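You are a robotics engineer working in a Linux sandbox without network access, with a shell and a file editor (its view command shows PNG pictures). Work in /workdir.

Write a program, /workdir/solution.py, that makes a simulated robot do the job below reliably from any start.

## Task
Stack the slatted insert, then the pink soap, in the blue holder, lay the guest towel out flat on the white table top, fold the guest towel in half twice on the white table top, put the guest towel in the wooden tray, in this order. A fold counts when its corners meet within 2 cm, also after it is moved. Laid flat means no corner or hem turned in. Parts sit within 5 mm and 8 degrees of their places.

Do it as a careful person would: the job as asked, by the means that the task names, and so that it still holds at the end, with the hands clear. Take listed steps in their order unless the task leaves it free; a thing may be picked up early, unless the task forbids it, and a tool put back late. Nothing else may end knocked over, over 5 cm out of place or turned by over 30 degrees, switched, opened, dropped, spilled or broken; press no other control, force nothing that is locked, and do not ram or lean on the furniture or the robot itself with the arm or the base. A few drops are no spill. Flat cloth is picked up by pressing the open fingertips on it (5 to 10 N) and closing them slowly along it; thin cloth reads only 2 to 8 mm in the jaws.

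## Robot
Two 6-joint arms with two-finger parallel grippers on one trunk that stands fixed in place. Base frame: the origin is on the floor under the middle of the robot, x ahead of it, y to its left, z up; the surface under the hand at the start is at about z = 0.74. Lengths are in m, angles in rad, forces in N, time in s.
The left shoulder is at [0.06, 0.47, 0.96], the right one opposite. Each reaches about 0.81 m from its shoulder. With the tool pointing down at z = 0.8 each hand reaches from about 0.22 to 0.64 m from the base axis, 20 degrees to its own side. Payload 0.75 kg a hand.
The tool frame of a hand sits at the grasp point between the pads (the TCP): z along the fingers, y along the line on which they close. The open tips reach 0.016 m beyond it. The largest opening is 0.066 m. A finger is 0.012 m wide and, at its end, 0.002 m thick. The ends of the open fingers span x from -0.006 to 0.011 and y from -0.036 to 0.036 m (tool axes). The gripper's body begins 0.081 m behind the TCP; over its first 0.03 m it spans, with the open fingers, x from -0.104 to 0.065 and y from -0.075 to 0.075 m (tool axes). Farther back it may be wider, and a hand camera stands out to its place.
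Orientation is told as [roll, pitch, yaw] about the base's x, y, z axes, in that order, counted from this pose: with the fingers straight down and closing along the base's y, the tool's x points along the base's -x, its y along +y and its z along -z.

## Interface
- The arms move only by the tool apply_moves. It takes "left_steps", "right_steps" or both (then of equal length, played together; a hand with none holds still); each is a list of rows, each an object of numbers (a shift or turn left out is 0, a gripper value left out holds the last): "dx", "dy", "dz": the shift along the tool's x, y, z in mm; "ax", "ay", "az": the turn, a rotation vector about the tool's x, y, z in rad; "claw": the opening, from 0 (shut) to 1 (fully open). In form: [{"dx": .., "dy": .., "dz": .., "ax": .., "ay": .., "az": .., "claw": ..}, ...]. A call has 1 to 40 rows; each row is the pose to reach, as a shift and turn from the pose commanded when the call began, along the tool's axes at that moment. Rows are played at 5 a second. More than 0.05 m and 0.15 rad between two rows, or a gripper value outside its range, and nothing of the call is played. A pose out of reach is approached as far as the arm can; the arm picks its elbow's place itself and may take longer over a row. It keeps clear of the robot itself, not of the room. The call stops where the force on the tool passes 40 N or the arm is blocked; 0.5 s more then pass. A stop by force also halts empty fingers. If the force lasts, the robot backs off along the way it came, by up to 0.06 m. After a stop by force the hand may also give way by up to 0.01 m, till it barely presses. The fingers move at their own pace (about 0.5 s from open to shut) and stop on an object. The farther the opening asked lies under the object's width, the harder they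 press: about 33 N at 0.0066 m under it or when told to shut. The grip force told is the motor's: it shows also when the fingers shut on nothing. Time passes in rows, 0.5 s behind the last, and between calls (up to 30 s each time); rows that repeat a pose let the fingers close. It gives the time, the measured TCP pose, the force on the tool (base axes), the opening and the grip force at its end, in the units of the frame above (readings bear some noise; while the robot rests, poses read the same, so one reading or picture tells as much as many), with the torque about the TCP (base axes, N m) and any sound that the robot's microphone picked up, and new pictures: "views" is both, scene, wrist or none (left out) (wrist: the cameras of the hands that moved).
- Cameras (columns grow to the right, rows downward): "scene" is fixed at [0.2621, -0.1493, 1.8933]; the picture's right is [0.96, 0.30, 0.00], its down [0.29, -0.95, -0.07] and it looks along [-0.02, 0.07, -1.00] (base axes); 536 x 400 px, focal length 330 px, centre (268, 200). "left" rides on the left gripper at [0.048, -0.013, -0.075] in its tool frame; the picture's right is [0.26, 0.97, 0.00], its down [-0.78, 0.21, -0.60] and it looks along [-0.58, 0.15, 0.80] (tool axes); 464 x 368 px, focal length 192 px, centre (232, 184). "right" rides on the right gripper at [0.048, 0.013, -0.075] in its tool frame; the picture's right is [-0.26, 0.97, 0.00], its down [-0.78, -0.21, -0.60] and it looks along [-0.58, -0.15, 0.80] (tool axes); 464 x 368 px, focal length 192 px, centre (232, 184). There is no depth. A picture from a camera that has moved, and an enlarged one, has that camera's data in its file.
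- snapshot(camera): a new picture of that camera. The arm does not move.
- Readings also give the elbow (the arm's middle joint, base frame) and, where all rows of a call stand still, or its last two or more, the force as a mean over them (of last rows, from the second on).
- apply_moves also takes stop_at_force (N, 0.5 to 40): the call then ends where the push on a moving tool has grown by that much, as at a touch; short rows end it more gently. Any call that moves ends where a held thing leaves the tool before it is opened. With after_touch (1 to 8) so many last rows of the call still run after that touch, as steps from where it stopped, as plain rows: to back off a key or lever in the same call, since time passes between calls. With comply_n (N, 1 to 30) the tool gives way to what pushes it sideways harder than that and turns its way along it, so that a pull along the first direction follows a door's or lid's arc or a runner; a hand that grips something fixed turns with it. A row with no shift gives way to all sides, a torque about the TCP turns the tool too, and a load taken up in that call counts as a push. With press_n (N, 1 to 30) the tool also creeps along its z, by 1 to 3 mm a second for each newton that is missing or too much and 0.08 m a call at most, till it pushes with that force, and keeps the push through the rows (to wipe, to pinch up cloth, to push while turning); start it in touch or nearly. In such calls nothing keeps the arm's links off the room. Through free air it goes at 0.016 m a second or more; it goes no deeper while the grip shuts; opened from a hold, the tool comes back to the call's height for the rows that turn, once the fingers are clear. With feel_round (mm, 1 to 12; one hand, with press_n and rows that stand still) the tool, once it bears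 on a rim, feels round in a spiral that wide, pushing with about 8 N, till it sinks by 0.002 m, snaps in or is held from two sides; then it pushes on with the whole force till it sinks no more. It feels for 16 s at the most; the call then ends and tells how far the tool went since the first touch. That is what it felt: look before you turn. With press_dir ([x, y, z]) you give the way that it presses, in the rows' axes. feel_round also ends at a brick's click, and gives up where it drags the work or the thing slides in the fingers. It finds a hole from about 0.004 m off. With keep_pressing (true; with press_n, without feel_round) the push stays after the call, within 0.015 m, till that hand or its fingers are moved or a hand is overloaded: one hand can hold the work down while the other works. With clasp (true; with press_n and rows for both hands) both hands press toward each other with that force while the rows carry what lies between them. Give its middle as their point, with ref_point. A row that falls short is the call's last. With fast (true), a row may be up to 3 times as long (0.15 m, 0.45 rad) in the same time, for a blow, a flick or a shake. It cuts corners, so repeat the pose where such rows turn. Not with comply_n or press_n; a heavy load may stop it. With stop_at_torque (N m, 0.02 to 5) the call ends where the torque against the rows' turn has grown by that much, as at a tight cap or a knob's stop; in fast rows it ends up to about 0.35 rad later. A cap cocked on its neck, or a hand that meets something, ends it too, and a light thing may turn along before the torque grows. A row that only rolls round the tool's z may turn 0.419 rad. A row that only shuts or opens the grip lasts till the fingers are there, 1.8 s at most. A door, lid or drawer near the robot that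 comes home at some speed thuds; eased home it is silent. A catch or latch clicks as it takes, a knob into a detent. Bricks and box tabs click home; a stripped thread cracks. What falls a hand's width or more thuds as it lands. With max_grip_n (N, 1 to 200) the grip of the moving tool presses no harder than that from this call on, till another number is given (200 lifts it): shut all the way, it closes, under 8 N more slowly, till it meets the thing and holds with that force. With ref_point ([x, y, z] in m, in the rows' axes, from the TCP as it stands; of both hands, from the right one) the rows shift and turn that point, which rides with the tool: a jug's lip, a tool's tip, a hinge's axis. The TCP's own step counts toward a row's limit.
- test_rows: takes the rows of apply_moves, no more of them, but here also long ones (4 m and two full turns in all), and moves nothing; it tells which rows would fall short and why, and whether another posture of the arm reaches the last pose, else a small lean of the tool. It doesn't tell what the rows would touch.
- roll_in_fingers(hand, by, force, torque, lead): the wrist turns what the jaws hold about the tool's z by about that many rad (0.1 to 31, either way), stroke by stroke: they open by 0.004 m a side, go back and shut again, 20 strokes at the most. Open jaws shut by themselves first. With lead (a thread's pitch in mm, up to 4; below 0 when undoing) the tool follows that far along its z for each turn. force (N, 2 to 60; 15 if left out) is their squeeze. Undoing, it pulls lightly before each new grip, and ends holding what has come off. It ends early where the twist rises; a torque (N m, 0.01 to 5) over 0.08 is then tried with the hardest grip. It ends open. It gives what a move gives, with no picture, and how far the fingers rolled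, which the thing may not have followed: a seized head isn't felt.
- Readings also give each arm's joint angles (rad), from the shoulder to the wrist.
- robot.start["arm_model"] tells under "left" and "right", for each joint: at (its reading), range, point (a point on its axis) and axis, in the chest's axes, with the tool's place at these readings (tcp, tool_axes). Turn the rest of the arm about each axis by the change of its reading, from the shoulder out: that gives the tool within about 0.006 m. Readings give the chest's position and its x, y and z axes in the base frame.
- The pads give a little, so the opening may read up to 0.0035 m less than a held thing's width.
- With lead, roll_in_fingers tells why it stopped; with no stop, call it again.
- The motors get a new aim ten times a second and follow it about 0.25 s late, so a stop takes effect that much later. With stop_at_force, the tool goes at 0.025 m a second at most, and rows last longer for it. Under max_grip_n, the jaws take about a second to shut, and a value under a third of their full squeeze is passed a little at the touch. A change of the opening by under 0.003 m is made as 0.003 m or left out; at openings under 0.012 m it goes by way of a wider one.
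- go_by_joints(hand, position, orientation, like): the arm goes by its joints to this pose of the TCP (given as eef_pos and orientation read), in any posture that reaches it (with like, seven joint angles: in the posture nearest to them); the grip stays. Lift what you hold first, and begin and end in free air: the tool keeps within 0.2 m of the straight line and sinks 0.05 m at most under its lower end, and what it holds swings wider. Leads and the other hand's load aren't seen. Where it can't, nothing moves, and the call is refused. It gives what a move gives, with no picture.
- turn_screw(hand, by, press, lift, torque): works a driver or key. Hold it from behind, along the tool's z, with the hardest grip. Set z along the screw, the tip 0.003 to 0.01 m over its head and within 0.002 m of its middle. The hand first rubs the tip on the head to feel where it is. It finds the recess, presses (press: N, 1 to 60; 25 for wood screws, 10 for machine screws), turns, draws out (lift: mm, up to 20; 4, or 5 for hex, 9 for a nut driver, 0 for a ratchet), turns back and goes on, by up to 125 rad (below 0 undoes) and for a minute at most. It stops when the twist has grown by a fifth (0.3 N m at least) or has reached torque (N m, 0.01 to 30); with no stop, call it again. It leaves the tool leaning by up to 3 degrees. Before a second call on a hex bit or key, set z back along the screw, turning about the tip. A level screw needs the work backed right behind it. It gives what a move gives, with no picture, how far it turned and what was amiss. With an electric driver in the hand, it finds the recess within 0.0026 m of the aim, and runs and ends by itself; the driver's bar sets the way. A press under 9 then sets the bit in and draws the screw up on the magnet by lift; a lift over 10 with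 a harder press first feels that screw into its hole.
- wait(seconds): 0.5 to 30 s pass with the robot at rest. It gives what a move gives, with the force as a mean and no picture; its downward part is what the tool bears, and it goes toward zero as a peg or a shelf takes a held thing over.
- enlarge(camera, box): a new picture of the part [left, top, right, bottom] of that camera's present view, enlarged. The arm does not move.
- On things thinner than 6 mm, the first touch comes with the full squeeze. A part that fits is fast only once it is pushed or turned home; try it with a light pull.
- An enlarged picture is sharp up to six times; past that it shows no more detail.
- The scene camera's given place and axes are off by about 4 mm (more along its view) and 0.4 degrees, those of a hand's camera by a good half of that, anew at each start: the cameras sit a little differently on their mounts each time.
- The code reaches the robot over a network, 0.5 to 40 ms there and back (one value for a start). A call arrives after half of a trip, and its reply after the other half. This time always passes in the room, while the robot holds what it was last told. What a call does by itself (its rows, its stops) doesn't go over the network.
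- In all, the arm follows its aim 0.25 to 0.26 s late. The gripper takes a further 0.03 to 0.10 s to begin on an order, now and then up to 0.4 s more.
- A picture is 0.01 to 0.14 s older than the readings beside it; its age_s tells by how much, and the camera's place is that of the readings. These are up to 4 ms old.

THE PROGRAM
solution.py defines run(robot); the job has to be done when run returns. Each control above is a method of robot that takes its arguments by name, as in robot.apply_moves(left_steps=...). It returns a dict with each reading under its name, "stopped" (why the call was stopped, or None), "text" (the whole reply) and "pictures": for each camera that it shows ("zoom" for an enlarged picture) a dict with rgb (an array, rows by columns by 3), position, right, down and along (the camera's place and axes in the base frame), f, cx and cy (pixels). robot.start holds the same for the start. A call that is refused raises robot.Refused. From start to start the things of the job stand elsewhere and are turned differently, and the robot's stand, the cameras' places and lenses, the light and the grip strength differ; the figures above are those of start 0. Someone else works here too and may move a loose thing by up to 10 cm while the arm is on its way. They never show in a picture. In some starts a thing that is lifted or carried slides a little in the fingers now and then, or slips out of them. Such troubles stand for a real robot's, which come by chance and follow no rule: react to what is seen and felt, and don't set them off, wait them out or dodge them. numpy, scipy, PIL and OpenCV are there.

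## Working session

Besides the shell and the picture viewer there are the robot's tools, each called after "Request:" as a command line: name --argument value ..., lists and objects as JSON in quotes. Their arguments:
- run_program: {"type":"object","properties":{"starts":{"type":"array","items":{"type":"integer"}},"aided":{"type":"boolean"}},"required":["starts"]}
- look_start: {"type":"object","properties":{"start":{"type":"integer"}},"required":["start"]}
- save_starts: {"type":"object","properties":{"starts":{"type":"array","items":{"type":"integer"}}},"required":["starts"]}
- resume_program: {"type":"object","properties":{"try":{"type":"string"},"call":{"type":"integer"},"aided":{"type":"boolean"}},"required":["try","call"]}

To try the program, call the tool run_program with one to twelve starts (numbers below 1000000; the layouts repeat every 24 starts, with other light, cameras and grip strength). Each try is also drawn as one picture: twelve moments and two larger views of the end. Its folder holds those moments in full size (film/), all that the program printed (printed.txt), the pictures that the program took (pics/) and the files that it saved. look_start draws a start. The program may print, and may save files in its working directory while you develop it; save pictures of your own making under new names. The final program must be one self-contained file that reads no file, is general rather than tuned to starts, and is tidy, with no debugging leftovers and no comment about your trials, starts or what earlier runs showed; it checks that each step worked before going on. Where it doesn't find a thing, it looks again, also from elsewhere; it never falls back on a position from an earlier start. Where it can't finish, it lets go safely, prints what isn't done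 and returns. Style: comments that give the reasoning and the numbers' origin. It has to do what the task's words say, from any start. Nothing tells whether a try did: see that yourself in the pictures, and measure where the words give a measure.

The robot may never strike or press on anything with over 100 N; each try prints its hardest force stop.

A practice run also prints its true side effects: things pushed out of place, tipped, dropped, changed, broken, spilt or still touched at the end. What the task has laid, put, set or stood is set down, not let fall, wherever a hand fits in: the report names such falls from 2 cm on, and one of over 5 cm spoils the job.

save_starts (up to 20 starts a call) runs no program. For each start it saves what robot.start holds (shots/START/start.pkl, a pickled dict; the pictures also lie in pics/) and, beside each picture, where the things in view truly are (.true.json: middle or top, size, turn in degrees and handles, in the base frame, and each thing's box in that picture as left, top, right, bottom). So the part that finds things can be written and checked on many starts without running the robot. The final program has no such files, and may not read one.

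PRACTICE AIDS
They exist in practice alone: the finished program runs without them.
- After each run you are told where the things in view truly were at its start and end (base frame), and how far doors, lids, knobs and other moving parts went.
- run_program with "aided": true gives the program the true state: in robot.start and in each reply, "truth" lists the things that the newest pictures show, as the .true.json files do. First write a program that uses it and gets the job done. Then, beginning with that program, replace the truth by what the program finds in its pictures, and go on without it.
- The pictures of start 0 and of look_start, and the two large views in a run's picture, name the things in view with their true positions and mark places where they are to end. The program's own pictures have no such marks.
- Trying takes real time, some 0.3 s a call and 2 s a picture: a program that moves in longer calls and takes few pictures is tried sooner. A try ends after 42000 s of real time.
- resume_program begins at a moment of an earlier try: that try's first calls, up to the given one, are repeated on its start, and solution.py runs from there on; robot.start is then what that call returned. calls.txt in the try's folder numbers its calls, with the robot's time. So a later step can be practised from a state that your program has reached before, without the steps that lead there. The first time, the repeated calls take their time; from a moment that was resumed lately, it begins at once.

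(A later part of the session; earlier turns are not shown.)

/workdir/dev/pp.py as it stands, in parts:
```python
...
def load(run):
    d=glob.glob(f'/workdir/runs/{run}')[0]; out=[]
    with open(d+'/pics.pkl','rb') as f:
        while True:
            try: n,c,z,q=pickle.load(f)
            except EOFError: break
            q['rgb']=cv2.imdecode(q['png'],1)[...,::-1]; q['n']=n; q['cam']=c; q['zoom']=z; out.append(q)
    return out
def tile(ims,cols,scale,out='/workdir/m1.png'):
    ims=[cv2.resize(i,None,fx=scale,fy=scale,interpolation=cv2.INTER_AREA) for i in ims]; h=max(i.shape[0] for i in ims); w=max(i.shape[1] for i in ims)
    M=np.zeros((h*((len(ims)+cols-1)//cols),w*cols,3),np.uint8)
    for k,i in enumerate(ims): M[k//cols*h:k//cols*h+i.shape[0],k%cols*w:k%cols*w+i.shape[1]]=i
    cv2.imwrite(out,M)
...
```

Request:
run_program --starts '[97,103,107,109,112,116]' --aided true

```text
start 97: the program ran to its end; ended at 2087 s after 1417 calls; force stops 0; side effects: none; picture: runs/292_start97/film.png
truly, at the start (base frame, m): soap holder middle [0.607, 0.377, 0.748], turned -10.0 degrees; slatted insert middle [0.487, 0.048, 0.748], turned 59.0 degrees; guest soap middle [0.547, 0.273, 0.753], turned -18.0 degrees; guest towel middle [0.348, 0.312, 0.758], its own corners [[0.358, 0.41, 0.743], [0.3, 0.293, 0.743], [0.268, 0.207, 0.756], [0.442, 0.414, 0.743]], 34% lying open; white table top top [0.57, 0.03, 0.74], turned -90.0 degrees; towel tray top [0.477, -0.329, 0.746], turned -116.0 degrees; wooden tray middle [0.477, -0.329, 0.751], turned -116.0 degrees
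truly, at the end (base frame, m): soap holder middle [0.607, 0.377, 0.748], turned -10.0 degrees; slatted insert middle [0.609, 0.378, 0.754], turned -12.0 degrees; guest soap middle [0.608, 0.377, 0.776], turned -11.0 degrees; guest towel middle [0.41, -0.008, 0.752], its own corners [[0.517, 0.046, 0.756], [0.509, 0.051, 0.748], [0.505, 0.046, 0.743], [0.507, 0.051, 0.764]], 27% lying open; white table top top [0.57, 0.03, 0.74], turned -90.0 degrees; towel tray top [0.476, -0.331, 0.746], turned -115.0 degrees
Setback: the pinch did not take the cloth
Setback: the pinch did not take the cloth
Setback: the move stopped: stopped in row 34 (left hand): the held thing left the tool; the commanded pose is now the measured one
Setback: the move stopped: stopped in row 22 (left hand): the held thing left the tool; the commanded pose is now the measured one
t2082 insert [2, 35] z0.754 soap [1, 17] z0.776
t2082 insert [2, 35] z0.754 soap [1, 17] z0.776
Not done: the towel laid out, folded twice and in the tray

start 103: the program ran to its end; ended at 2011 s after 1337 calls; force stops 4, the hardest at 49 N; side effects: none; picture: runs/292_start103/film.png
truly, at the start (base frame, m): soap holder middle [0.51, 0.126, 0.748], turned -113.0 degrees; slatted insert middle [0.615, 0.163, 0.748], turned -1.0 degrees; guest soap middle [0.469, 0.008, 0.753], turned 121.0 degrees; guest towel middle [0.325, 0.185, 0.759], its own corners [[0.309, 0.287, 0.743], [0.281, 0.156, 0.743], [0.277, 0.086, 0.769], [0.388, 0.304, 0.743]], 32% lying open; white table top top [0.52, -0.12, 0.74], turned -90.0 degrees; towel tray top [0.466, -0.482, 0.746], turned -93.0 degrees
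truly, at the end (base frame, m): soap holder middle [0.518, 0.132, 0.748], turned -118.0 degrees; slatted insert middle [0.517, 0.134, 0.754], turned 63.0 degrees; guest soap middle [0.521, 0.133, 0.776], turned 62.0 degrees; guest towel middle [0.475, 0.007, 0.746], its own corners [[0.673, 0.056, 0.743], [0.29, 0.094, 0.743], [0.292, 0.084, 0.772], [0.669, 0.07, 0.744]], 50% lying open; white table top top [0.52, -0.12, 0.74], turned -90.0 degrees; towel tray top [0.466, -0.482, 0.746], turned -93.0 degrees
Setback: the move stopped: stopped in row 1 (left hand): the held thing left the tool; the commanded pose is now the measured one
Setback: the move stopped: stopped in row 8 (left hand): the held thing left the tool; the commanded pose is now the measured one
Setback: the move stopped: stopped in row 5 (left hand): the held thing left the tool; the commanded pose is now the measured one
Setback: the move stopped: stopped in row 1 (right hand): the force on the tool passed its limit at 40 N (the readings are from after the stop); the commanded pose is now the measured one
Setback: the move stopped: stopped in row 1 (right hand): the force on the tool passed its limit at 40 N (the readings are from after the stop); the commanded pose is now the measured one
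Setback: the move stopped: stopped in row 1 (right hand): the force on the tool passed its limit at 46 N (the readings are from after the stop); the commanded pose is now the measured one
Setback: the move stopped: stopped in row 1 (right hand): the force on the tool passed its limit at 49 N (the readings are from after the stop); the commanded pose is now the measured one
Setback: the pinch did not take the cloth
Setback: the pinch did not take the cloth
Setback: the pinch did not take the cloth
Setback: the pinch did not take the cloth
Setback: the pinch did not take the cloth
Setback: the pinch did not take the cloth
Setback: the pinch did not take the cloth
Setback: the pinch did not take the cloth
t1980 insert [3, 17] z0.754 soap [3, 17] z0.776
t1980 insert [3, 17] z0.754 soap [3, 17] z0.776
Not done: the towel laid out, folded twice and in the tray

start 107: the program ran to its end; ended at 2377 s after 1607 calls; force stops 5, the hardest at 55 N; side effects: none; picture: runs/292_start107/film.png
truly, at the start (base frame, m): soap holder middle [0.538, 0.247, 0.748], turned 157.0 degrees; slatted insert middle [0.515, 0.117, 0.748], turned -148.0 degrees; guest soap middle [0.501, -0.022, 0.753], turned -138.0 degrees; guest towel middle [0.282, 0.222, 0.76], its own corners [[0.294, 0.313, 0.743], [0.23, 0.199, 0.743], [0.308, 0.1, 0.743], [0.389, 0.308, 0.743]], 31% lying open; white table top top [0.52, -0.12, 0.74], turned -90.0 degrees; towel tray top [0.44, -0.353, 0.746], turned -70.0 degrees; wooden tray middle [0.44, -0.353, 0.751], turned -70.0 degrees
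truly, at the end (base frame, m): soap holder middle [0.349, 0.192, 0.748], turned -154.0 degrees; slatted insert middle [0.395, 0.211, 0.754], turned -154.0 degrees; guest soap middle [0.343, 0.191, 0.77], turned -154.0 degrees; guest towel middle [0.391, 0.029, 0.747], its own corners [[0.528, 0.227, 0.743], [0.526, -0.168, 0.743], [0.249, -0.165, 0.743], [0.285, 0.224, 0.761]], 95% lying open; white table top top [0.52, -0.12, 0.74], turned -90.0 degrees; towel tray top [0.44, -0.353, 0.746], turned -70.0 degrees
Setback: the move stopped: stopped in row 9 (left hand): the force on the tool passed its limit at 54 N (the readings are from after the stop); the commanded pose is now the measured one
Setback: the move stopped: stopped in row 9 (left hand): the force on the tool passed its limit at 54 N (the readings are from after the stop); the commanded pose is now the measured one
Setback: the move stopped: stopped in row 9 (left hand): the force on the tool passed its limit at 54 N (the readings are from after the stop); the commanded pose is now the measured one
Setback: the move stopped: stopped in row 9 (left hand): the force on the tool passed its limit at 55 N (the readings are from after the stop); the commanded pose is now the measured one
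Setback: the towel is not where it was
Setback: the towel is not where it was
Setback: the move stopped: stopped in row 5 (left hand): the force on the tool passed its limit at 40 N (the readings are from after the stop); the commanded pose is now the measured one
t2204 insert [50, 0] z0.754 soap [6, 0] z0.770
t2204 insert [50, 0] z0.754 soap [6, 0] z0.770
Setback: cannot find the holder
Setback: cannot find the holder
Setback: cannot find the holder
Setback: cannot find the holder
Not done: the towel laid out, folded twice and in the tray; the holder back where it stood

start 109: the program ran to its end; ended at 2208 s after 1460 calls; force stops 0; side effects: none; picture: runs/292_start109/film.png
truly, at the start (base frame, m): soap holder middle [0.483, 0.244, 0.748], turned -171.0 degrees; slatted insert middle [0.485, 0.419, 0.748], turned -175.0 degrees; guest soap middle [0.57, 0.11, 0.753], turned 10.0 degrees; guest towel middle [0.311, 0.34, 0.761], its own corners [[0.33, 0.431, 0.743], [0.264, 0.319, 0.743], [0.251, 0.297, 0.784], [0.401, 0.425, 0.743]], 26% lying open; white table top top [0.52, -0.02, 0.74], turned -90.0 degrees; towel tray top [0.465, -0.288, 0.746], turned -109.0 degrees; wooden tray middle [0.465, -0.288, 0.751], turned -109.0 degrees
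truly, at the end (base frame, m): soap holder middle [0.479, 0.252, 0.748], turned 178.0 degrees; slatted insert middle [0.479, 0.254, 0.754], turned 178.0 degrees; guest soap middle [0.48, 0.252, 0.776], turned -2.0 degrees; guest towel middle [0.387, 0.07, 0.746], its own corners [[0.472, -0.112, 0.743], [0.427, 0.276, 0.744], [0.431, 0.263, 0.758], [0.472, -0.122, 0.749]], 51% lying open; white table top top [0.52, -0.02, 0.74], turned -90.0 degrees; towel tray top [0.465, -0.29, 0.746], turned -108.0 degrees
Setback: the jaws did not close on the insert
Setback: the pinch did not take the cloth
Setback: the move stopped: out of reach
Setback: the move stopped: out of reach
Setback: the pinch did not take the cloth
Setback: the move stopped: stopped in row 22 (left hand): the held thing left the tool; the commanded pose is now the measured one
t2175 insert [3, 0] z0.754 soap [1, 0] z0.776
t2175 insert [3, 0] z0.754 soap [1, 0] z0.776
Not done: the towel laid out, folded twice and in the tray

start 112: the program ran to its end; ended at 2404 s after 1539 calls; force stops 0; side effects: none; picture: runs/292_start112/film.png
truly, at the start (base frame, m): soap holder middle [0.637, 0.107, 0.748], turned -110.0 degrees; slatted insert middle [0.576, 0.259, 0.748], turned -41.0 degrees; guest soap middle [0.439, -0.022, 0.753], turned -40.0 degrees; guest towel middle [0.326, 0.282, 0.761], its own corners [[0.312, 0.379, 0.743], [0.285, 0.249, 0.743], [0.275, 0.222, 0.789], [0.407, 0.387, 0.743]], 26% lying open; white table top top [0.57, -0.07, 0.74], turned -90.0 degrees; towel tray top [0.56, -0.362, 0.746], turned -110.0 degrees
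truly, at the end (base frame, m): soap holder middle [0.632, 0.11, 0.748], turned -114.0 degrees; slatted insert middle [0.63, 0.111, 0.754], turned -113.0 degrees; guest soap middle [0.631, 0.109, 0.776], turned -114.0 degrees; guest towel middle [0.37, 0.268, 0.755], its own corners [[0.326, 0.335, 0.753], [0.309, 0.078, 0.776], [0.326, 0.095, 0.743], [0.343, 0.355, 0.75]], 34% lying open; white table top top [0.57, -0.07, 0.74], turned -90.0 degrees; towel tray top [0.552, -0.372, 0.746], turned -106.0 degrees
Setback: the move stopped: stopped in row 3 (left hand): the held thing left the tool; the commanded pose is now the measured one
Setback: the pinch did not take the cloth
Setback: the pinch did not take the cloth
Setback: the pinch did not take the cloth
Setback: the pinch did not take the cloth
t2364 insert [1, 17] z0.754 soap [1, 0] z0.776
t2364 insert [1, 17] z0.754 soap [1, 0] z0.776
Not done: the towel laid out, folded twice and in the tray

start 116: the program ran to its end; ended at 2126 s after 1459 calls; force stops 1, the hardest at 50 N; side effects: none; picture: runs/292_start116/film.png
truly, at the start (base frame, m): soap holder middle [0.612, 0.218, 0.748], turned -166.0 degrees; slatted insert middle [0.606, 0.367, 0.748], turned -102.0 degrees; guest soap middle [0.532, -0.051, 0.753], turned 83.0 degrees; guest towel middle [0.403, 0.259, 0.758], its own corners [[0.389, 0.364, 0.743], [0.358, 0.233, 0.743], [0.355, 0.14, 0.762], [0.474, 0.374, 0.743]], 34% lying open; white table top top [0.57, -0.07, 0.74], turned -90.0 degrees; towel tray top [0.492, -0.449, 0.746], turned -83.0 degrees
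truly, at the end (base frame, m): soap holder middle [0.62, 0.232, 0.748], turned -162.0 degrees; slatted insert middle [0.62, 0.235, 0.754], turned -162.0 degrees; guest soap middle [0.617, 0.233, 0.776], turned 18.0 degrees; guest towel middle [0.365, -0.007, 0.744], its own corners [[0.28, -0.2, 0.762], [0.275, 0.185, 0.766], [0.482, 0.195, 0.744], [0.495, -0.204, 0.743]], 86% lying open; white table top top [0.57, -0.07, 0.74], turned -90.0 degrees; towel tray top [0.492, -0.449, 0.746], turned -83.0 degrees
t2096 insert [3, 0] z0.754 soap [1, 0] z0.776
t2096 insert [3, 0] z0.754 soap [1, 0] z0.776
Not done: the towel laid out, folded twice and in the tray
```

```bash
cd /workdir; python3 dev/sm.py 292; python3 dev/f2.py 292
```

```text
* 292s97 1412/2078 si ci cs .D .166:!pinch did not take cloth ...218:F1(21,5)(23,-17) .g62/67z779 .260:Q23 .278:Q23 M? REDO D .D .D .D ...456:F1(25,-8)(10,-19) .g56/62z777 .502:Q25 .521:Q24 M4=25 P35 REDO D .D ...660:F1(5,0)(5,-8) .g34/76z804 689:!pinch did not take cloth 695:anch 696:anch ..g62/92z785 .745:Q18 .765:Q19 M4=19 P22 REDO D .D .834:!row 34 (left hand): held thing left tool; co .D .....D ...1071:F1(25,13)(24,-13) .g67/73z784 .1115:Q35 .1132:Q36 M? REDO D .D 1186:anch .D .D .D .1263:!row 22 (left hand): held thing left tool; co .D .D ..1371:F1(5,-4)(5,-6) .g56/92z775 | t2082 insert [2,35] z0.754 soap [1,17] z0.776 Not done: the towel laid out,folded twice and in the tray
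* 292s103 1334/2008 ch si ci ss cs 117:!row 1 (left hand): held thing left tool; com cs 134:!row 8 (left hand): held thing left tool; com cs 151:!row 5 (left hand): held thing left tool; com cs .D .D .D .D .D ...384:F1(21,9)(8,-6) .g54/58z777 .429:Q29 M? REDO D .D .D .571:reach 572:reach 573:!row 1 (right hand): force on tool passed its .585:reach 586:reach 587:!row 1 (right hand): force on tool passed its .599:reach 600:reach 601:reach 602:!row 1 (right hand): force on tool passed its .614:reach 615:reach 616:!row 1 (right hand): force on tool passed its .639:anch .....735:!pinch did not take cloth .761:anch ...812:!pinch did not take cloth ...877:anch ...929:!pinch did not take cloth ...985:!pinch did not take cloth ..1021:!pinch did not take cloth ..1057:!pinch did not take cloth ..1090:F1(9,-2)(28,-24) .REDO D .D .D .D ...1263:F1(13,7)(4,-7) .g49/29z783 1292:!pinch did not take cloth .g59/0z787 1314:!pinch did not take cloth push | t1980 insert [3,17] z0.754 soap [3,17] z0.776 Not done: the towel laid out,folded twice and in the tray
* 292s107 1602/2369 ch si ci ss cs .D ...239:F1(6,2)(9,-12) .g52/96z786 .284:Q15 M4=17 P18 REDO D .D .D .D .D ...479:F1(12,2)(12,-12) .g53/86z786 514:reach 516:reach 521:anch 522:anch .524:Q17 M? REDO D .D ...D ...756:F1(-3,-6)(19,-19) .g55/101z780 790:reach 801:anch 802:anch .804:Q17 M4=17 P24 REDO D .D .D ..940:F1(3,-9)(10,-13) .g62/110z780 .989:Q14 M4=14 P14 n8.6 n7.9 .1038:Q23 M4=30 REDO .D .D 1152:anch ..1180:F1(14,-3)(16,-18) .g46/78z783 1213:reach 1215:reach 1220:anch 1221:anch .1223:Q30 1227:!row 9 (left hand): force on tool passed its  .1232:Q30 1236:!row 9 (left hand): force on tool passed its  .1241:Q30 1245:!row 9 (left hand): force on tool passed its  .1250:Q30 1254:!row 9 (left hand): force on tool passed its  .1259:Q30 M?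 REDO D .D .1317:!towel is not where it was .D .D ..1419:!towel is not where it was .1429:!row 5 (left hand): force on tool passed its  ..1502:!cannot find holder 1535:!cannot find holder 1569:!cannot find holder 1602:!cannot find holder | t2204 insert [50,0] z0.754 soap [6,0] z0.770 Not done: the towel laid out,folded twice and in the tray; the holder back where it stood
* 292s109 1458/2205 ch ci ci ci 98:!jaws did not close on insert ci ss cs .D .D ...307:!pinch did not take cloth ..340:F1(11,5)(0,-5) .g55/80z782 376:reach 378:reach 380:reach 383:reach 383:!move stopped: out of reach .388:Q19 .405:Q20 M? REDO D .D .D .D .D ...605:F1(15,5)(21,-18) 614:reach 617:anch 618:anch .g51/76z782 638:reach 638:!move stopped: out of reach 641:reach 644:anch .647:F1(-7,5)(25,8) REDO 655:!pinch did not take cloth .D .D .D .731:!row 22 (left hand): held thing left tool; co .D .D .D .D ...901:F1(16,7)(8,-6) .g64/92z799 .944:Q19 .961:Q18 M? REDO D .D .D ....1138:F1(0,-3)(6,-10) .g53/89z784 .1182:Q13 .1198:Q13 M4=13 P21 REDO D .D 1253:anch .D .D .D .D .D .D .push | t2175 insert [3,0] z0.754 soap [1,0] z0.776 Not done: the towel laid out,folded twice and in the tray
* 292s112 1535/2399 3:anch sh ch ci ci ci 116:!row 3 (left hand): held thing left tool; com ss cs .D .D .D ...322:F1(3,-3)(11,-17) .g58/99z775 .366:Q22 .384:Q23 M4=23 P24 REDO D .D .D .503:!pinch did not take cloth .523:!pinch did not take cloth ...577:F1(5,-3)(18,-13) .g45/128z782 .620:Q22 .639:Q21 M4=21 P21 REDO D .D .D .D .D ..839:F1(5,-2)(2,-7) .g27/94z788 868:!pinch did not take cloth ..g61/86z791 .919:Q21 .933:Q21 M? REDO D .D ..1043:F1(2,0)(5,-10) .g51/82z781 .1088:Q36 M? REDO D .D .D .1233:!pinch did not take cloth ..1267:F1(27,7)(4,-11) .g54/80z784 .1312:Q42 REDO D .D .D ....1471:F1(30,3)(25,-23) .REDO D .D push 1535:reach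 | t2364 insert [1,17] z0.754 soap [1,0] z0.776 Not done: the towel laid out,folded twice and in the tray
* 292s116 1457/2123 ci sh ch ci ci ss cs .D ....301:F1(-5,-7)(7,-13) .g61/103z778 .346:Q17 M4=18 P18 REDO D .D .D ....516:F1(6,-2)(4,-8) .g53/68z781 .559:Q19 M4=19 P19 REDO D .D ....711:F1(4,-2)(8,-11) .g55/67z781 .755:Q22 M4=22 P22 REDO D .D .D ...911:F1(30,6)(17,-15) .931:reach g59/547z790 951:anch 952:anch .954:Q30 REDO D .D ....................push | t2096 insert [3,0] z0.754 soap [1,0] z0.776 Not done: the towel laid out,folded twice and in the tray
292s103:429 F1(21,9)(8,-6) g54/58 len197@-63 203x151 | 4,-20 3,0 -14,2 Q29
292s107:284 F1(6,2)(9,-12) g52/96 len196@-75 203x148 | 1,-6 0,-4 -14,-5 Q15
292s107:524 F1(12,2)(12,-12) g53/86 len194@-64 212x148 | -1,-13 9,-7 -8,-3 Q17
292s107:804 F1(-3,-6)(19,-19) g55/101 len197@-45 211x145 | -8,1 8,0 -6,-10 Q17
292s107:989 F1(3,-9)(10,-13) g62/110 len205@-41 210x152 | -9,-2 0,5 -12,6 Q14 n n | -11,20 1,3 -13,6 Q23
292s107:1223 F1(14,-3)(16,-18) g46/78 len196@-63 201x148 | -7,-13 -8,1 -7,-29 Q30 | -7,-13 -8,1 -7,-29 Q30 | -7,-13 -8,1 -7,-29 Q30 | -7,-13 -8,1 -7,-29 Q30 | -7,-13 -8,1 -7,-29 Q30
292s109:388 F1(11,5)(0,-5) g55/80 len197@-55 206x147 | 3,-13 9,-2 -10,-4 Q19 | 3,-12 9,0 -11,-2 Q20
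292s109:944 F1(16,7)(8,-6) g64/92 len193@-67 196x145 | 3,-17 3,2 -3,-2 Q19 | 3,-17 3,2 -4,-3 Q18
292s109:1182 F1(0,-3)(6,-10) g53/89 len190@-59 202x145 | -4,1 8,-4 3,0 Q13 | -3,2 9,-4 3,-1 Q13
292s112:366 F1(3,-3)(11,-17) g58/99 len196@-49 210x147 | -3,-2 11,-14 -9,-4 Q22 | -4,-3 12,-13 -9,-4 Q23
292s112:620 F1(5,-3)(18,-13) g45/128 len197@-55 205x144 | -4,-4 4,-14 -17,-6 Q22 | -4,-4 2,-14 -17,-7 Q21
292s112:919 F1(5,-2)(2,-7) g61/86 len196@-66 201x153 | -4,-3 -1,-1 -20,8 Q21 | -4,-3 -1,0 -20,8 Q21
292s112:1088 F1(2,0)(5,-10) g51/82 len198@-40 214x148 | -3,-2 -27,2 -35,5 Q36
292s112:1312 F1(27,7)(4,-11) g54/80 len194@-62 204x160 | 5,-26 6,2 -18,10 Q42
292s116:346 F1(-5,-7)(7,-13) g61/103 len200@-44 203x145 | -5,1 0,5 -17,5 Q17
292s116:559 F1(6,-2)(4,-8) g53/68 len196@-62 203x141 | -2,-4 4,-2 -15,-3 Q19
292s116:755 F1(4,-2)(8,-11) g55/67 len194@-52 206x143 | -2,-4 9,-3 -13,-2 Q22
292s116:954 F1(30,6)(17,-15) g59/547 len191@-48 205x157 | 3,-30 14,-18 -5,-10 Q30
292s97:260 F1(21,5)(23,-17) g62/67 len195@-58 199x144 | -1,-20 -7,2 -16,-5 Q23 | 0,-20 -6,3 -16,-4 Q23
292s97:502 F1(25,-8)(10,-19) g56/62 len195@-40 208x151 | -8,4 10,-13 3,-12 Q25 | -8,3 10,-13 2,-12 Q24
292s97:745 F1(5,0)(5,-8) g62/92 len194@-58 209x146 | -1,-5 12,-14 -4,-6 Q18 | -1,-4 13,-13 -5,-5 Q19
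292s97:1115 F1(25,13)(24,-13) g67/73 len195@-73 199x152 | 4,-24 -13,7 -15,-9 Q35 | 3,-25 -13,7 -17,-8 Q36
```

```bash
cd /workdir; cat > dev/t35.py <<'E'
import sys,pickle; sys.path.insert(0,'/workdir/dev'); from pp import *
ims=[]
P=load('292_start107'); ims+=[q for q in P if q['n'] in(989,1038) and q['zoom']]+[q for q in P if 1056<=q['n']<=1066 and q['zoom']][:4]
for r in ('286*','287*','288*','289*','290*'): ims.append([q for q in load(r) if q['zoom']][-1])
ims.append([q for q in load('245_start65') if q['zoom'] and q['cam']=='scene' and q['n']<414][-3])
tile([cv2.resize(bgr(q),(330,330)) for q in ims],4,1)
E
python3 dev/t35.py
```

```text
(no output)
```

View /workdir/m1.png

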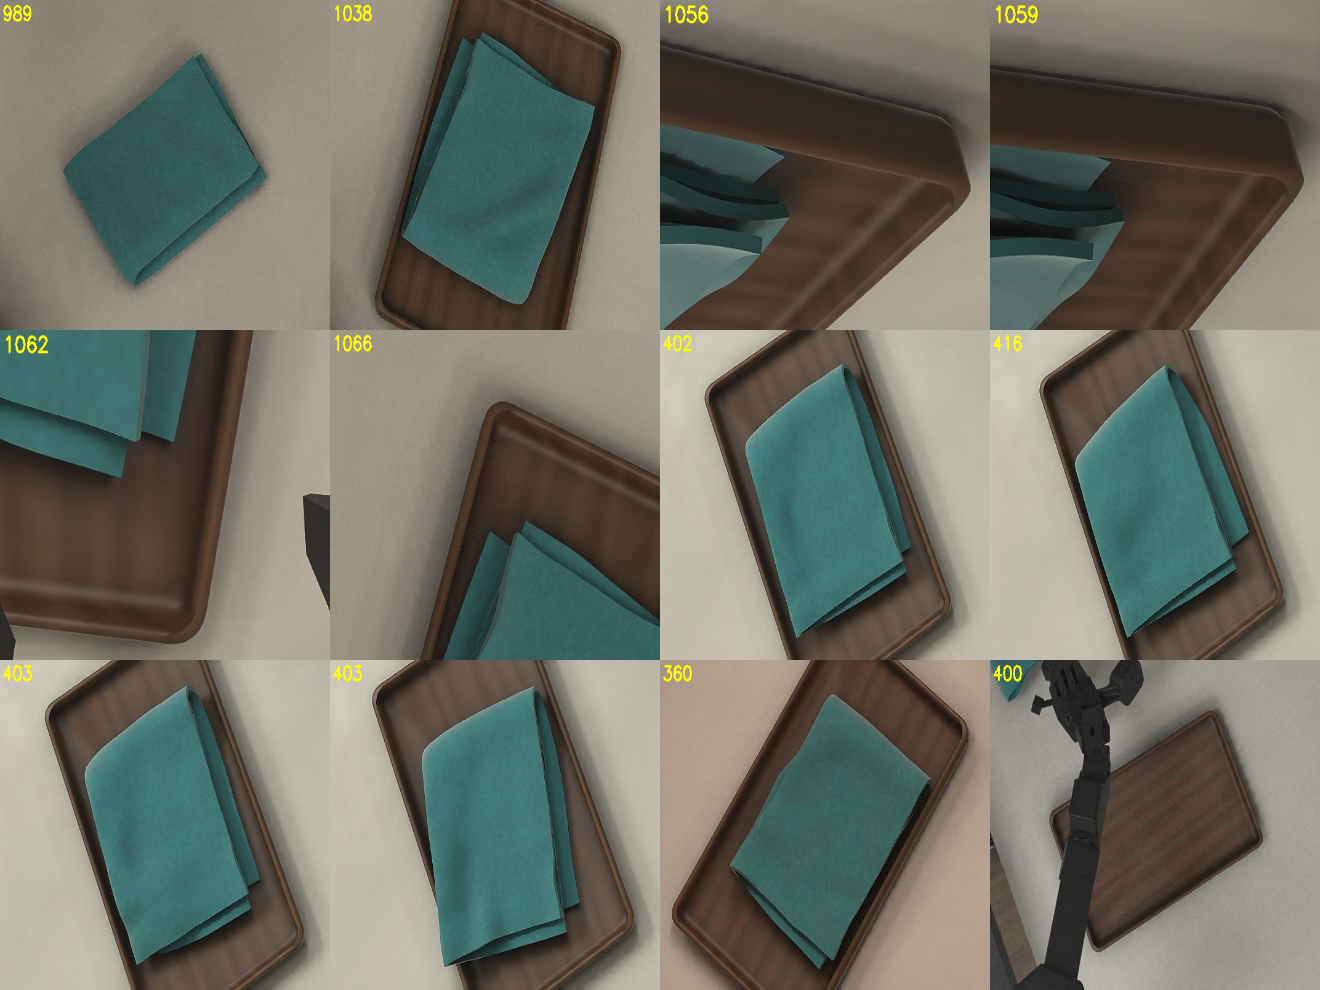

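```bash
cd /workdir; L(){ awk -F/ -v a=$2 -v b=$3 '$1>=a && $1<=b' runs/292_start$1/log.txt | sed 's/, /,/g' | cut -c1-210; }; echo; grep zone runs/292_start1{07,03,16,09}/log.txt; L 107 1213 1228; echo; L 107 1296 1318 | grep -E "cloth|span|SETB"; L 107 1419 1430 | grep -E "cloth|!!"; echo; L 103 560 574; echo; L 116 1100 1260 | grep -E "cloth|sides" | head -8; echo; L 109 370 384 | grep -E "!!|end|half"; L 109 605 640 | grep -E "cloth|!!|end|half"
```

```text
runs/292_start107/log.txt:7/8 zone 0.014 0.255 0.52
runs/292_start103/log.txt:7/6 zone 0.0 0.255 0.52
runs/292_start116/log.txt:7/6 zone 0.0 0.255 0.57
runs/292_start109/log.txt:7/6 zone 0.074 0.255 0.61
1213/1807   !! left None ['row 2 (row 2: joint 2 at its end (1 is at the shoulder); short by 0.005 m and 0.017 rad)'] [ 0.458  0.07   0.785 -0.586 -0.524 -0.565] [ 0.448  0.06   0.789 -0.611 -0.536 -0.559]
1213/1807   !! right False ['row 2 (row 2: joint 2 at its end (1 is at the shoulder); short by 0.005 m and 0.017 rad)'] [ 0.467 -0.025  0.785  1.29  -0.587  0.831] [ 0.454 -0.019  0.787  1.302 -0.576  0.841]
1214/1807   half 60 58 -197 0 -70
1215/1808   !! left None ['row 1 (row 1: joint 2 at its end (1 is at the shoulder); short by 0.011 m and 0.017 rad)'] [ 0.462  0.07   0.785 -0.586 -0.524 -0.565] [ 0.456  0.062  0.785 -0.593 -0.531 -0.562]
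1215/1808   !! right False ['row 1 (row 1: joint 2 at its end (1 is at the shoulder); short by 0.011 m and 0.017 rad)'] [ 0.47  -0.025  0.785  1.29  -0.587  0.831] [ 0.459 -0.018  0.788  1.304 -0.56   0.859]
1216/1808   half 55 58 -195 1 -63
1220/1817   reanchor left [-15,-1,2,-39,20,-9]
1221/1818   reanchor right [-8,0,-2,22,15,-6]
1223/1818 cloth 0.255 [419,10,-17] [201,148] TRUE 0.26 [[502,50,768],[502,66,743],[509,79,743],[501,80,759]]
1223/1818   sides [146,197,139,196] [8,9,2,5]
1223/1818   REL 2 [502,66,743] [[7,13,0],[-1,14,16],[0,-16,25]] max 30
1223/1818   size 2 [201,148] [147,142] 0.94
1225/1818 survey scene t [450,-355,348] 0.97 e[10,-2,-1]
1225/1818   extent [210,452] -365
1227/1824   !! left stopped in row 9 (left hand): the force on the tool passed its limit at 54 N (the readings are from after the stop); the commanded pose is now the measured one [] [ 0.434  0.317  0.749 -1.21
1227/1824 SETBACK the move stopped: stopped in row 9 (left hand): the force on the tool passed its limit at 54 N (the readings are from after the stop); the commanded pose is now the measured one

1308/1943 cloth 0.305 [333,295,1424] [431,132] TRUE 0.27 [[254,88,743],[356,422,743],[326,413,743],[231,92,773]]
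1308/1943   span (365,[247,104],1823)
1315/1952 cloth 0.308 [331,279,1430] [398,133] TRUE 0.3 [[254,88,743],[344,422,743],[321,411,743],[235,92,775]]
1317/1958 SETBACK the towel is not where it was
1424/2137 cloth 0.969 [394,22,1562] [399,279] TRUE 0.95 [[522,217,743],[519,-175,743],[246,-175,743],[281,214,766]]
1429/2144   !! left stopped in row 5 (left hand): the force on the tool passed its limit at 40 N (the readings are from after the stop); the commanded pose is now the measured one [] [ 0.307  0.209  0.747 -1.00
1429/2144   !! right stopped in row 5 (left hand): the force on the tool passed its limit at 40 N (the readings are from after the stop); the commanded pose is now the measured one [] [ 0.269 -0.165  0.747  0.8

564/875 cloth 0.844 [371,23,-1458] [408,249] TRUE 0.86 [[245,199,771],[293,-180,768],[512,-169,743],[455,225,745]]
564/875   sides [376,248,394,232] [2,2,10,8]
564/875   pair [455,223] [509,-167] 394 1.68 1.657 [True,True]
564/875   pair [239,212] [268,-180] 392 0.628 1.612 [True,True]
566/878   tie l True [2,1,1,-7,4,7] rest [0,2] 46
567/878   tie r True [4,0,2,-7,0,3] rest [0,1] 54
571/882   !! left None ["row 1 (row 1: the arm would meet the robot's body; short by 0.003 m and 0.0 rad)"] [ 0.241  0.197  0.741 -1.438  0.     0.   ] [ 0.242  0.2    0.741 -1.437  0.     0.003]
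571/882   !! right False ["row 1 (row 1: the arm would meet the robot's body; short by 0.003 m and 0.0 rad)"] [ 0.278 -0.169  0.744  0.797  0.     0.   ] [ 0.28  -0.173  0.745  0.783  0.    -0.001]
572/883   !! left None ["row 1 (row 1: the arm would meet the robot's body; short by 0.006 m and 0.017 rad)"] [ 0.242  0.2    0.74  -1.437  0.     0.003] [ 0.242  0.2    0.741 -1.437  0.     0.003]
572/883   !! right False ["row 1 (row 1: the arm would meet the robot's body; short by 0.006 m and 0.017 rad)"] [ 0.28  -0.173  0.744  0.783  0.    -0.001] [ 0.28  -0.173  0.745  0.783  0.002 -0.003]
573/884   !! left stopped in row 1 (right hand): the force on the tool passed its limit at 40 N (the readings are from after the stop); the commanded pose is now the measured one ["row 1 (row 1: the arm would m
573/884   !! right stopped in row 1 (right hand): the force on the tool passed its limit at 40 N (the readings are from after the stop); the commanded pose is now the measured one ["row 1 (row 1: the arm would 
573/884 SETBACK the move stopped: stopped in row 1 (right hand): the force on the tool passed its limit at 40 N (the readings are from after the stop); the commanded pose is now the measured one

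1103/1619 cloth 0.851 [381,-1,-1568] [402,248] TRUE 0.87 [[284,-199,761],[277,192,761],[499,191,744],[496,-209,743]]
1103/1619   sides [385,240,394,236] [8,1,7,4]
1123/1647 cloth 0.846 [382,-3,-1558] [402,248] TRUE 0.87 [[285,-197,763],[271,187,769],[498,190,744],[497,-209,743]]
1123/1647   sides [383,240,395,234] [7,2,8,4]
1143/1675 cloth 0.849 [381,-3,1569] [400,249] TRUE 0.88 [[282,-198,762],[273,187,769],[500,189,744],[494,-210,743]]
1143/1675   sides [382,239,395,237] [7,1,7,5]
1163/1702 cloth 0.85 [382,-2,1570] [400,248] TRUE 0.88 [[282,-198,762],[279,188,766],[501,191,745],[495,-208,743]]
1163/1702   sides [384,239,394,238] [5,1,7,4]

371/503   end [498,80] 0.051 [54,79]
373/507   half 58 50 -208 0 -89
375/508   half 58 61 -201 0 -68
376/509   !! left None ['row 1 (row 1: joint 2 at its end (1 is at the shoulder); short by 0.013 m and 0.052 rad)'] [ 0.438  0.062  0.785 -0.545 -0.515 -0.549] [ 0.434  0.057  0.786 -0.563 -0.517 -0.541]
376/509   !! right False ['row 1 (row 1: joint 2 at its end (1 is at the shoulder); short by 0.013 m and 0.052 rad)'] [ 0.451 -0.026  0.785  1.336 -0.618  0.837] [ 0.435 -0.023  0.787  1.343 -0.615  0.838]
377/509   half 59 63 -198 0 -63
378/509   !! left None ['row 1 (row 1: joint 2 at its end (1 is at the shoulder); short by 0.008 m and 0.017 rad)'] [ 0.443  0.062  0.785 -0.545 -0.515 -0.549] [ 0.438  0.059  0.783 -0.549 -0.52  -0.545]
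378/509   !! right False ['row 1 (row 1: joint 2 at its end (1 is at the shoulder); short by 0.008 m and 0.017 rad)'] [ 0.455 -0.026  0.785  1.336 -0.618  0.837] [ 0.437 -0.023  0.786  1.346 -0.604  0.844]
379/509   half 58 61 -197 1 -60
380/510   !! left None ['row 1 (row 1: joint 2 at its end (1 is at the shoulder); short by 0.009 m and 0.017 rad)'] [ 0.446  0.062  0.785 -0.545 -0.515 -0.549] [ 0.442  0.06   0.782 -0.539 -0.518 -0.548]
380/510   !! right False ['row 1 (row 1: joint 2 at its end (1 is at the shoulder); short by 0.009 m and 0.017 rad)'] [ 0.459 -0.026  0.785  1.336 -0.618  0.837] [ 0.442 -0.022  0.786  1.348 -0.583  0.867]
381/510   half 58 63 -193 4 -55
383/513   !! left None ['row 1 (row 1: joint 2 at its end (1 is at the shoulder); short by 0.008 m and 0.0 rad)'] [ 0.497  0.095  0.85  -0.598 -0.098 -0.388] [ 0.465  0.076  0.785 -0.509 -0.471 -0.544]
383/513   !! right out of reach ['row 1 (row 1: joint 2 at its end (1 is at the shoulder); short by 0.008 m and 0.0 rad)'] [ 0.512 -0.053  0.85   1.496 -0.268  0.74 ] [ 0.459 -0.036  0.785  1.319 -0.547  0.879]
605/858 cloth 0.487 [382,79,-1456] [399,148] TRUE 0.51 [[447,270,756],[484,-103,743],[469,-108,745],[426,288,743]]
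614/873   !! left None ['row 30 (row 30: joint 2 at its end (1 is at the shoulder); short by 0.004 m and 0.035 rad)'] [ 0.359  0.     0.748  0.2    0.186 -0.235] [ 0.363  0.002  0.751  0.209  0.187 -0.227]
614/873   !! right False ['row 30 (row 30: joint 2 at its end (1 is at the shoulder); short by 0.004 m and 0.035 rad)'] [0.611 0.    0.756 1.4   0.497 0.627] [0.605 0.005 0.762 1.381 0.505 0.635]
620/882 cloth 0.487 [487,1,-48] [399,149] TRUE 0.52 [[316,89,756],[691,73,743],[694,59,746],[296,73,743]]
635/899 cloth 0.405 [338,15,-205] [356,165] TRUE 0.36 [[227,71,923],[515,72,743],[517,58,745],[226,74,909]]
635/899   end [506,68] 0.053 [51,76]
637/902   half 60 55 -216 0 -89
638/903   !! left None ['row 1 (row 1: joint 2 at its end (1 is at the shoulder); short by 0.004 m and 0.0 rad)'] [ 0.455  0.05   0.785 -0.544 -0.514 -0.548] [ 0.432  0.044  0.787 -0.551 -0.516 -0.548]
638/903   !! right out of reach ['row 1 (row 1: joint 2 at its end (1 is at the shoulder); short by 0.004 m and 0.0 rad)'] [ 0.468 -0.042  0.785  1.338 -0.62   0.837] [ 0.438 -0.036  0.786  1.355 -0.631  0.83 ]
```

```bash
cd /workdir; cat > dev/sc.py <<'E'
"sc.py cols size run:n,n ... : the scene picture at or after each call; n with z = its enlargement, w = wrist"
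import sys; sys.path.insert(0,'/workdir/dev'); from pp import *
ims=[]; S=int(sys.argv[2])
for a in sys.argv[3:]:
    r,ns=a.split(':'); P=load(r.replace('s','_start'))
    for n in ns.split(','):
        q=next(q for q in P if q['n']>=int(n.rstrip('zw')) and (q['cam']=='scene')!=(n[-1]=='w') and q['zoom']==(n[-1]=='z'))
        if n[-1] not in 'zw': q=dict(q,rgb=q['rgb'][0:330,130:460])
        q=dict(q,rgb=cv2.resize(q['rgb'],(S,S),interpolation=cv2.INTER_AREA)); ims.append(bgr(q,r.split('s')[1]+':'))
tile(ims,int(sys.argv[1]),1)
E
python3 dev/sc.py 4 300 292s107:1222,1280,1300,1311,1340 292s103:560,720z,800z 292s116:1110z,1130z,1150z,1170z
```

```text
(no output)
```

View /workdir/m1.png

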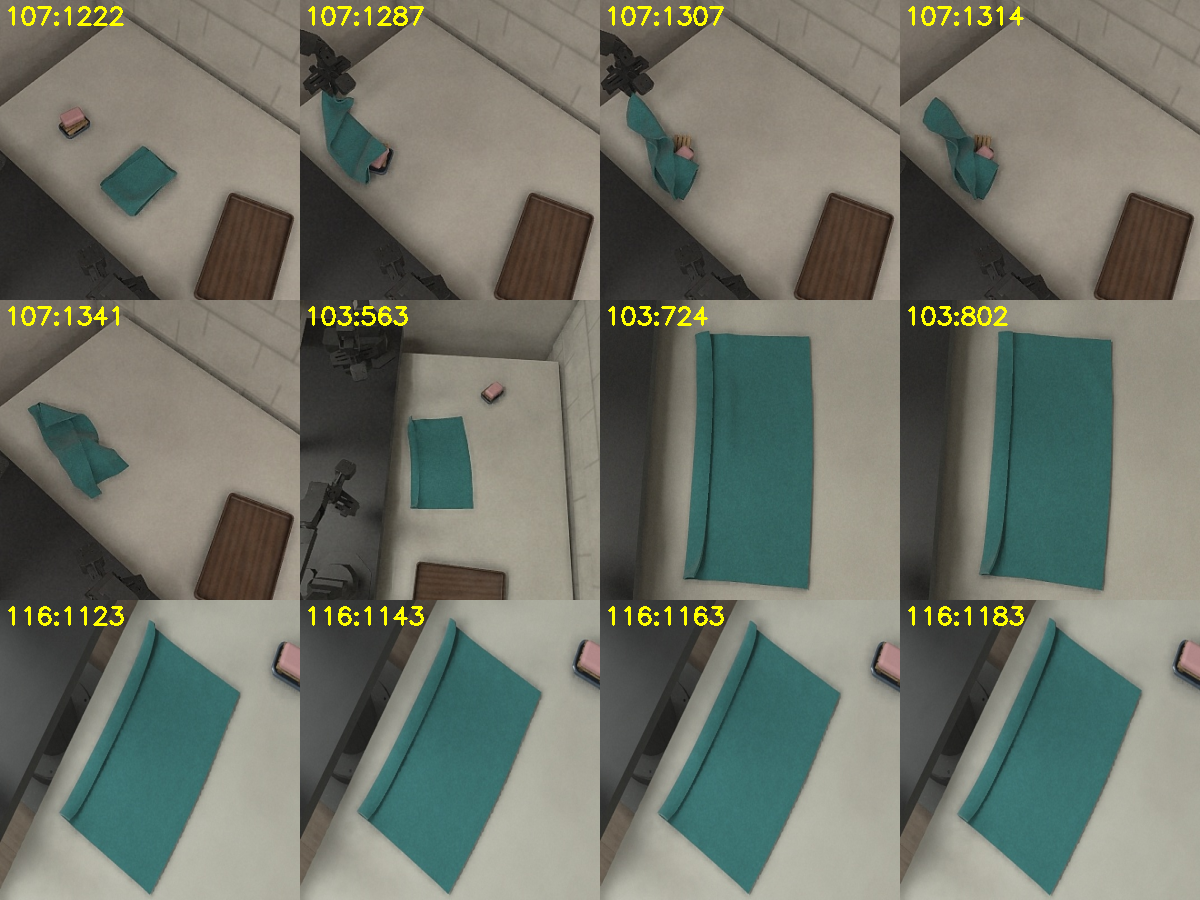

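```bash
cd /workdir; cat > dev/ho.py <<'E'
"ho.py runs : when the holder and the tray moved"
import sys,glob,pickle,numpy as np
for a in sys.argv[1:]:
  for d in sorted(glob.glob(f'/workdir/runs/{a}*')):
    last={}; o=[]
    with open(d+'/pics.pkl','rb') as f:
        while True:
            try: n,c,z,q=pickle.load(f)
            except EOFError: break
            for t in q['truth'] or []:
                if t['name'] in('soap holder','wooden tray'):
                    p=np.array(t['centre'][:2]); k=t['name'][-6]
                    if k not in last or np.linalg.norm(p-last[k])>.004: o.append('%s%d(%d,%d)'%(k,n,*p*1000)); last[k]=p
    print(d.split('/')[-1],*o)
E
python3 dev/ho.py 292 283 280
```

```text
292_start103 h5(510,126) h34(580,339) n192(466,-482) h1333(518,132)
292_start107 h5(538,247) h30(565,342) n88(440,-353) h994(570,340) h997(522,336) h1000(468,318) h1003(417,292) h1009(413,291) h1249(418,287) h1258(423,285) h1264(430,280) h1267(402,258) h1270(366,226) h1273(341,188) h1278(337,188) h1433(349,192)
292_start109 h5(483,244) h34(588,385) n134(465,-288) h1457(479,252)
292_start112 h5(637,107) h27(523,161) h49(622,357) h81(628,354) h98(624,356) n129(560,-362) n579(556,-366) n1269(552,-372) h1533(632,110)
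292_start116 h5(612,218) h46(508,435) h68(581,293) h108(580,288) n133(492,-449) h1456(620,232)
292_start97 h5(607,377) n14(477,-329)
283_start75 h5(629,221) h27(560,243) h50(622,481) n142(564,-249) n612(577,-255) h1165(639,231)
283_start82 h5(489,285) n5(397,-250) h34(578,542) h1046(512,288)
283_start86 h5(572,233) h34(610,485) h88(610,481) n95(513,-262) n1029(524,-269) h1115(572,239)
283_start87 h5(584,303) h31(617,462) h61(614,467) n68(497,-204) h580(580,314)
283_start90 h5(678,416) h45(606,551) h79(609,556) n118(536,-340) h1134(676,429)
280_start74 h5(513,-71) n13(482,-442) h23(409,24) h47(570,324) h77(566,321) h107(563,318) h701(535,-44)
280_start80 h5(545,161) h42(512,166) h66(565,383) n104(561,-392) h795(544,163)
280_start89 h5(505,113) n13(469,-241) h34(574,402) h1058(514,114)
280_start95 h5(467,173) h30(573,331) n88(408,-452) h982(458,175)
```

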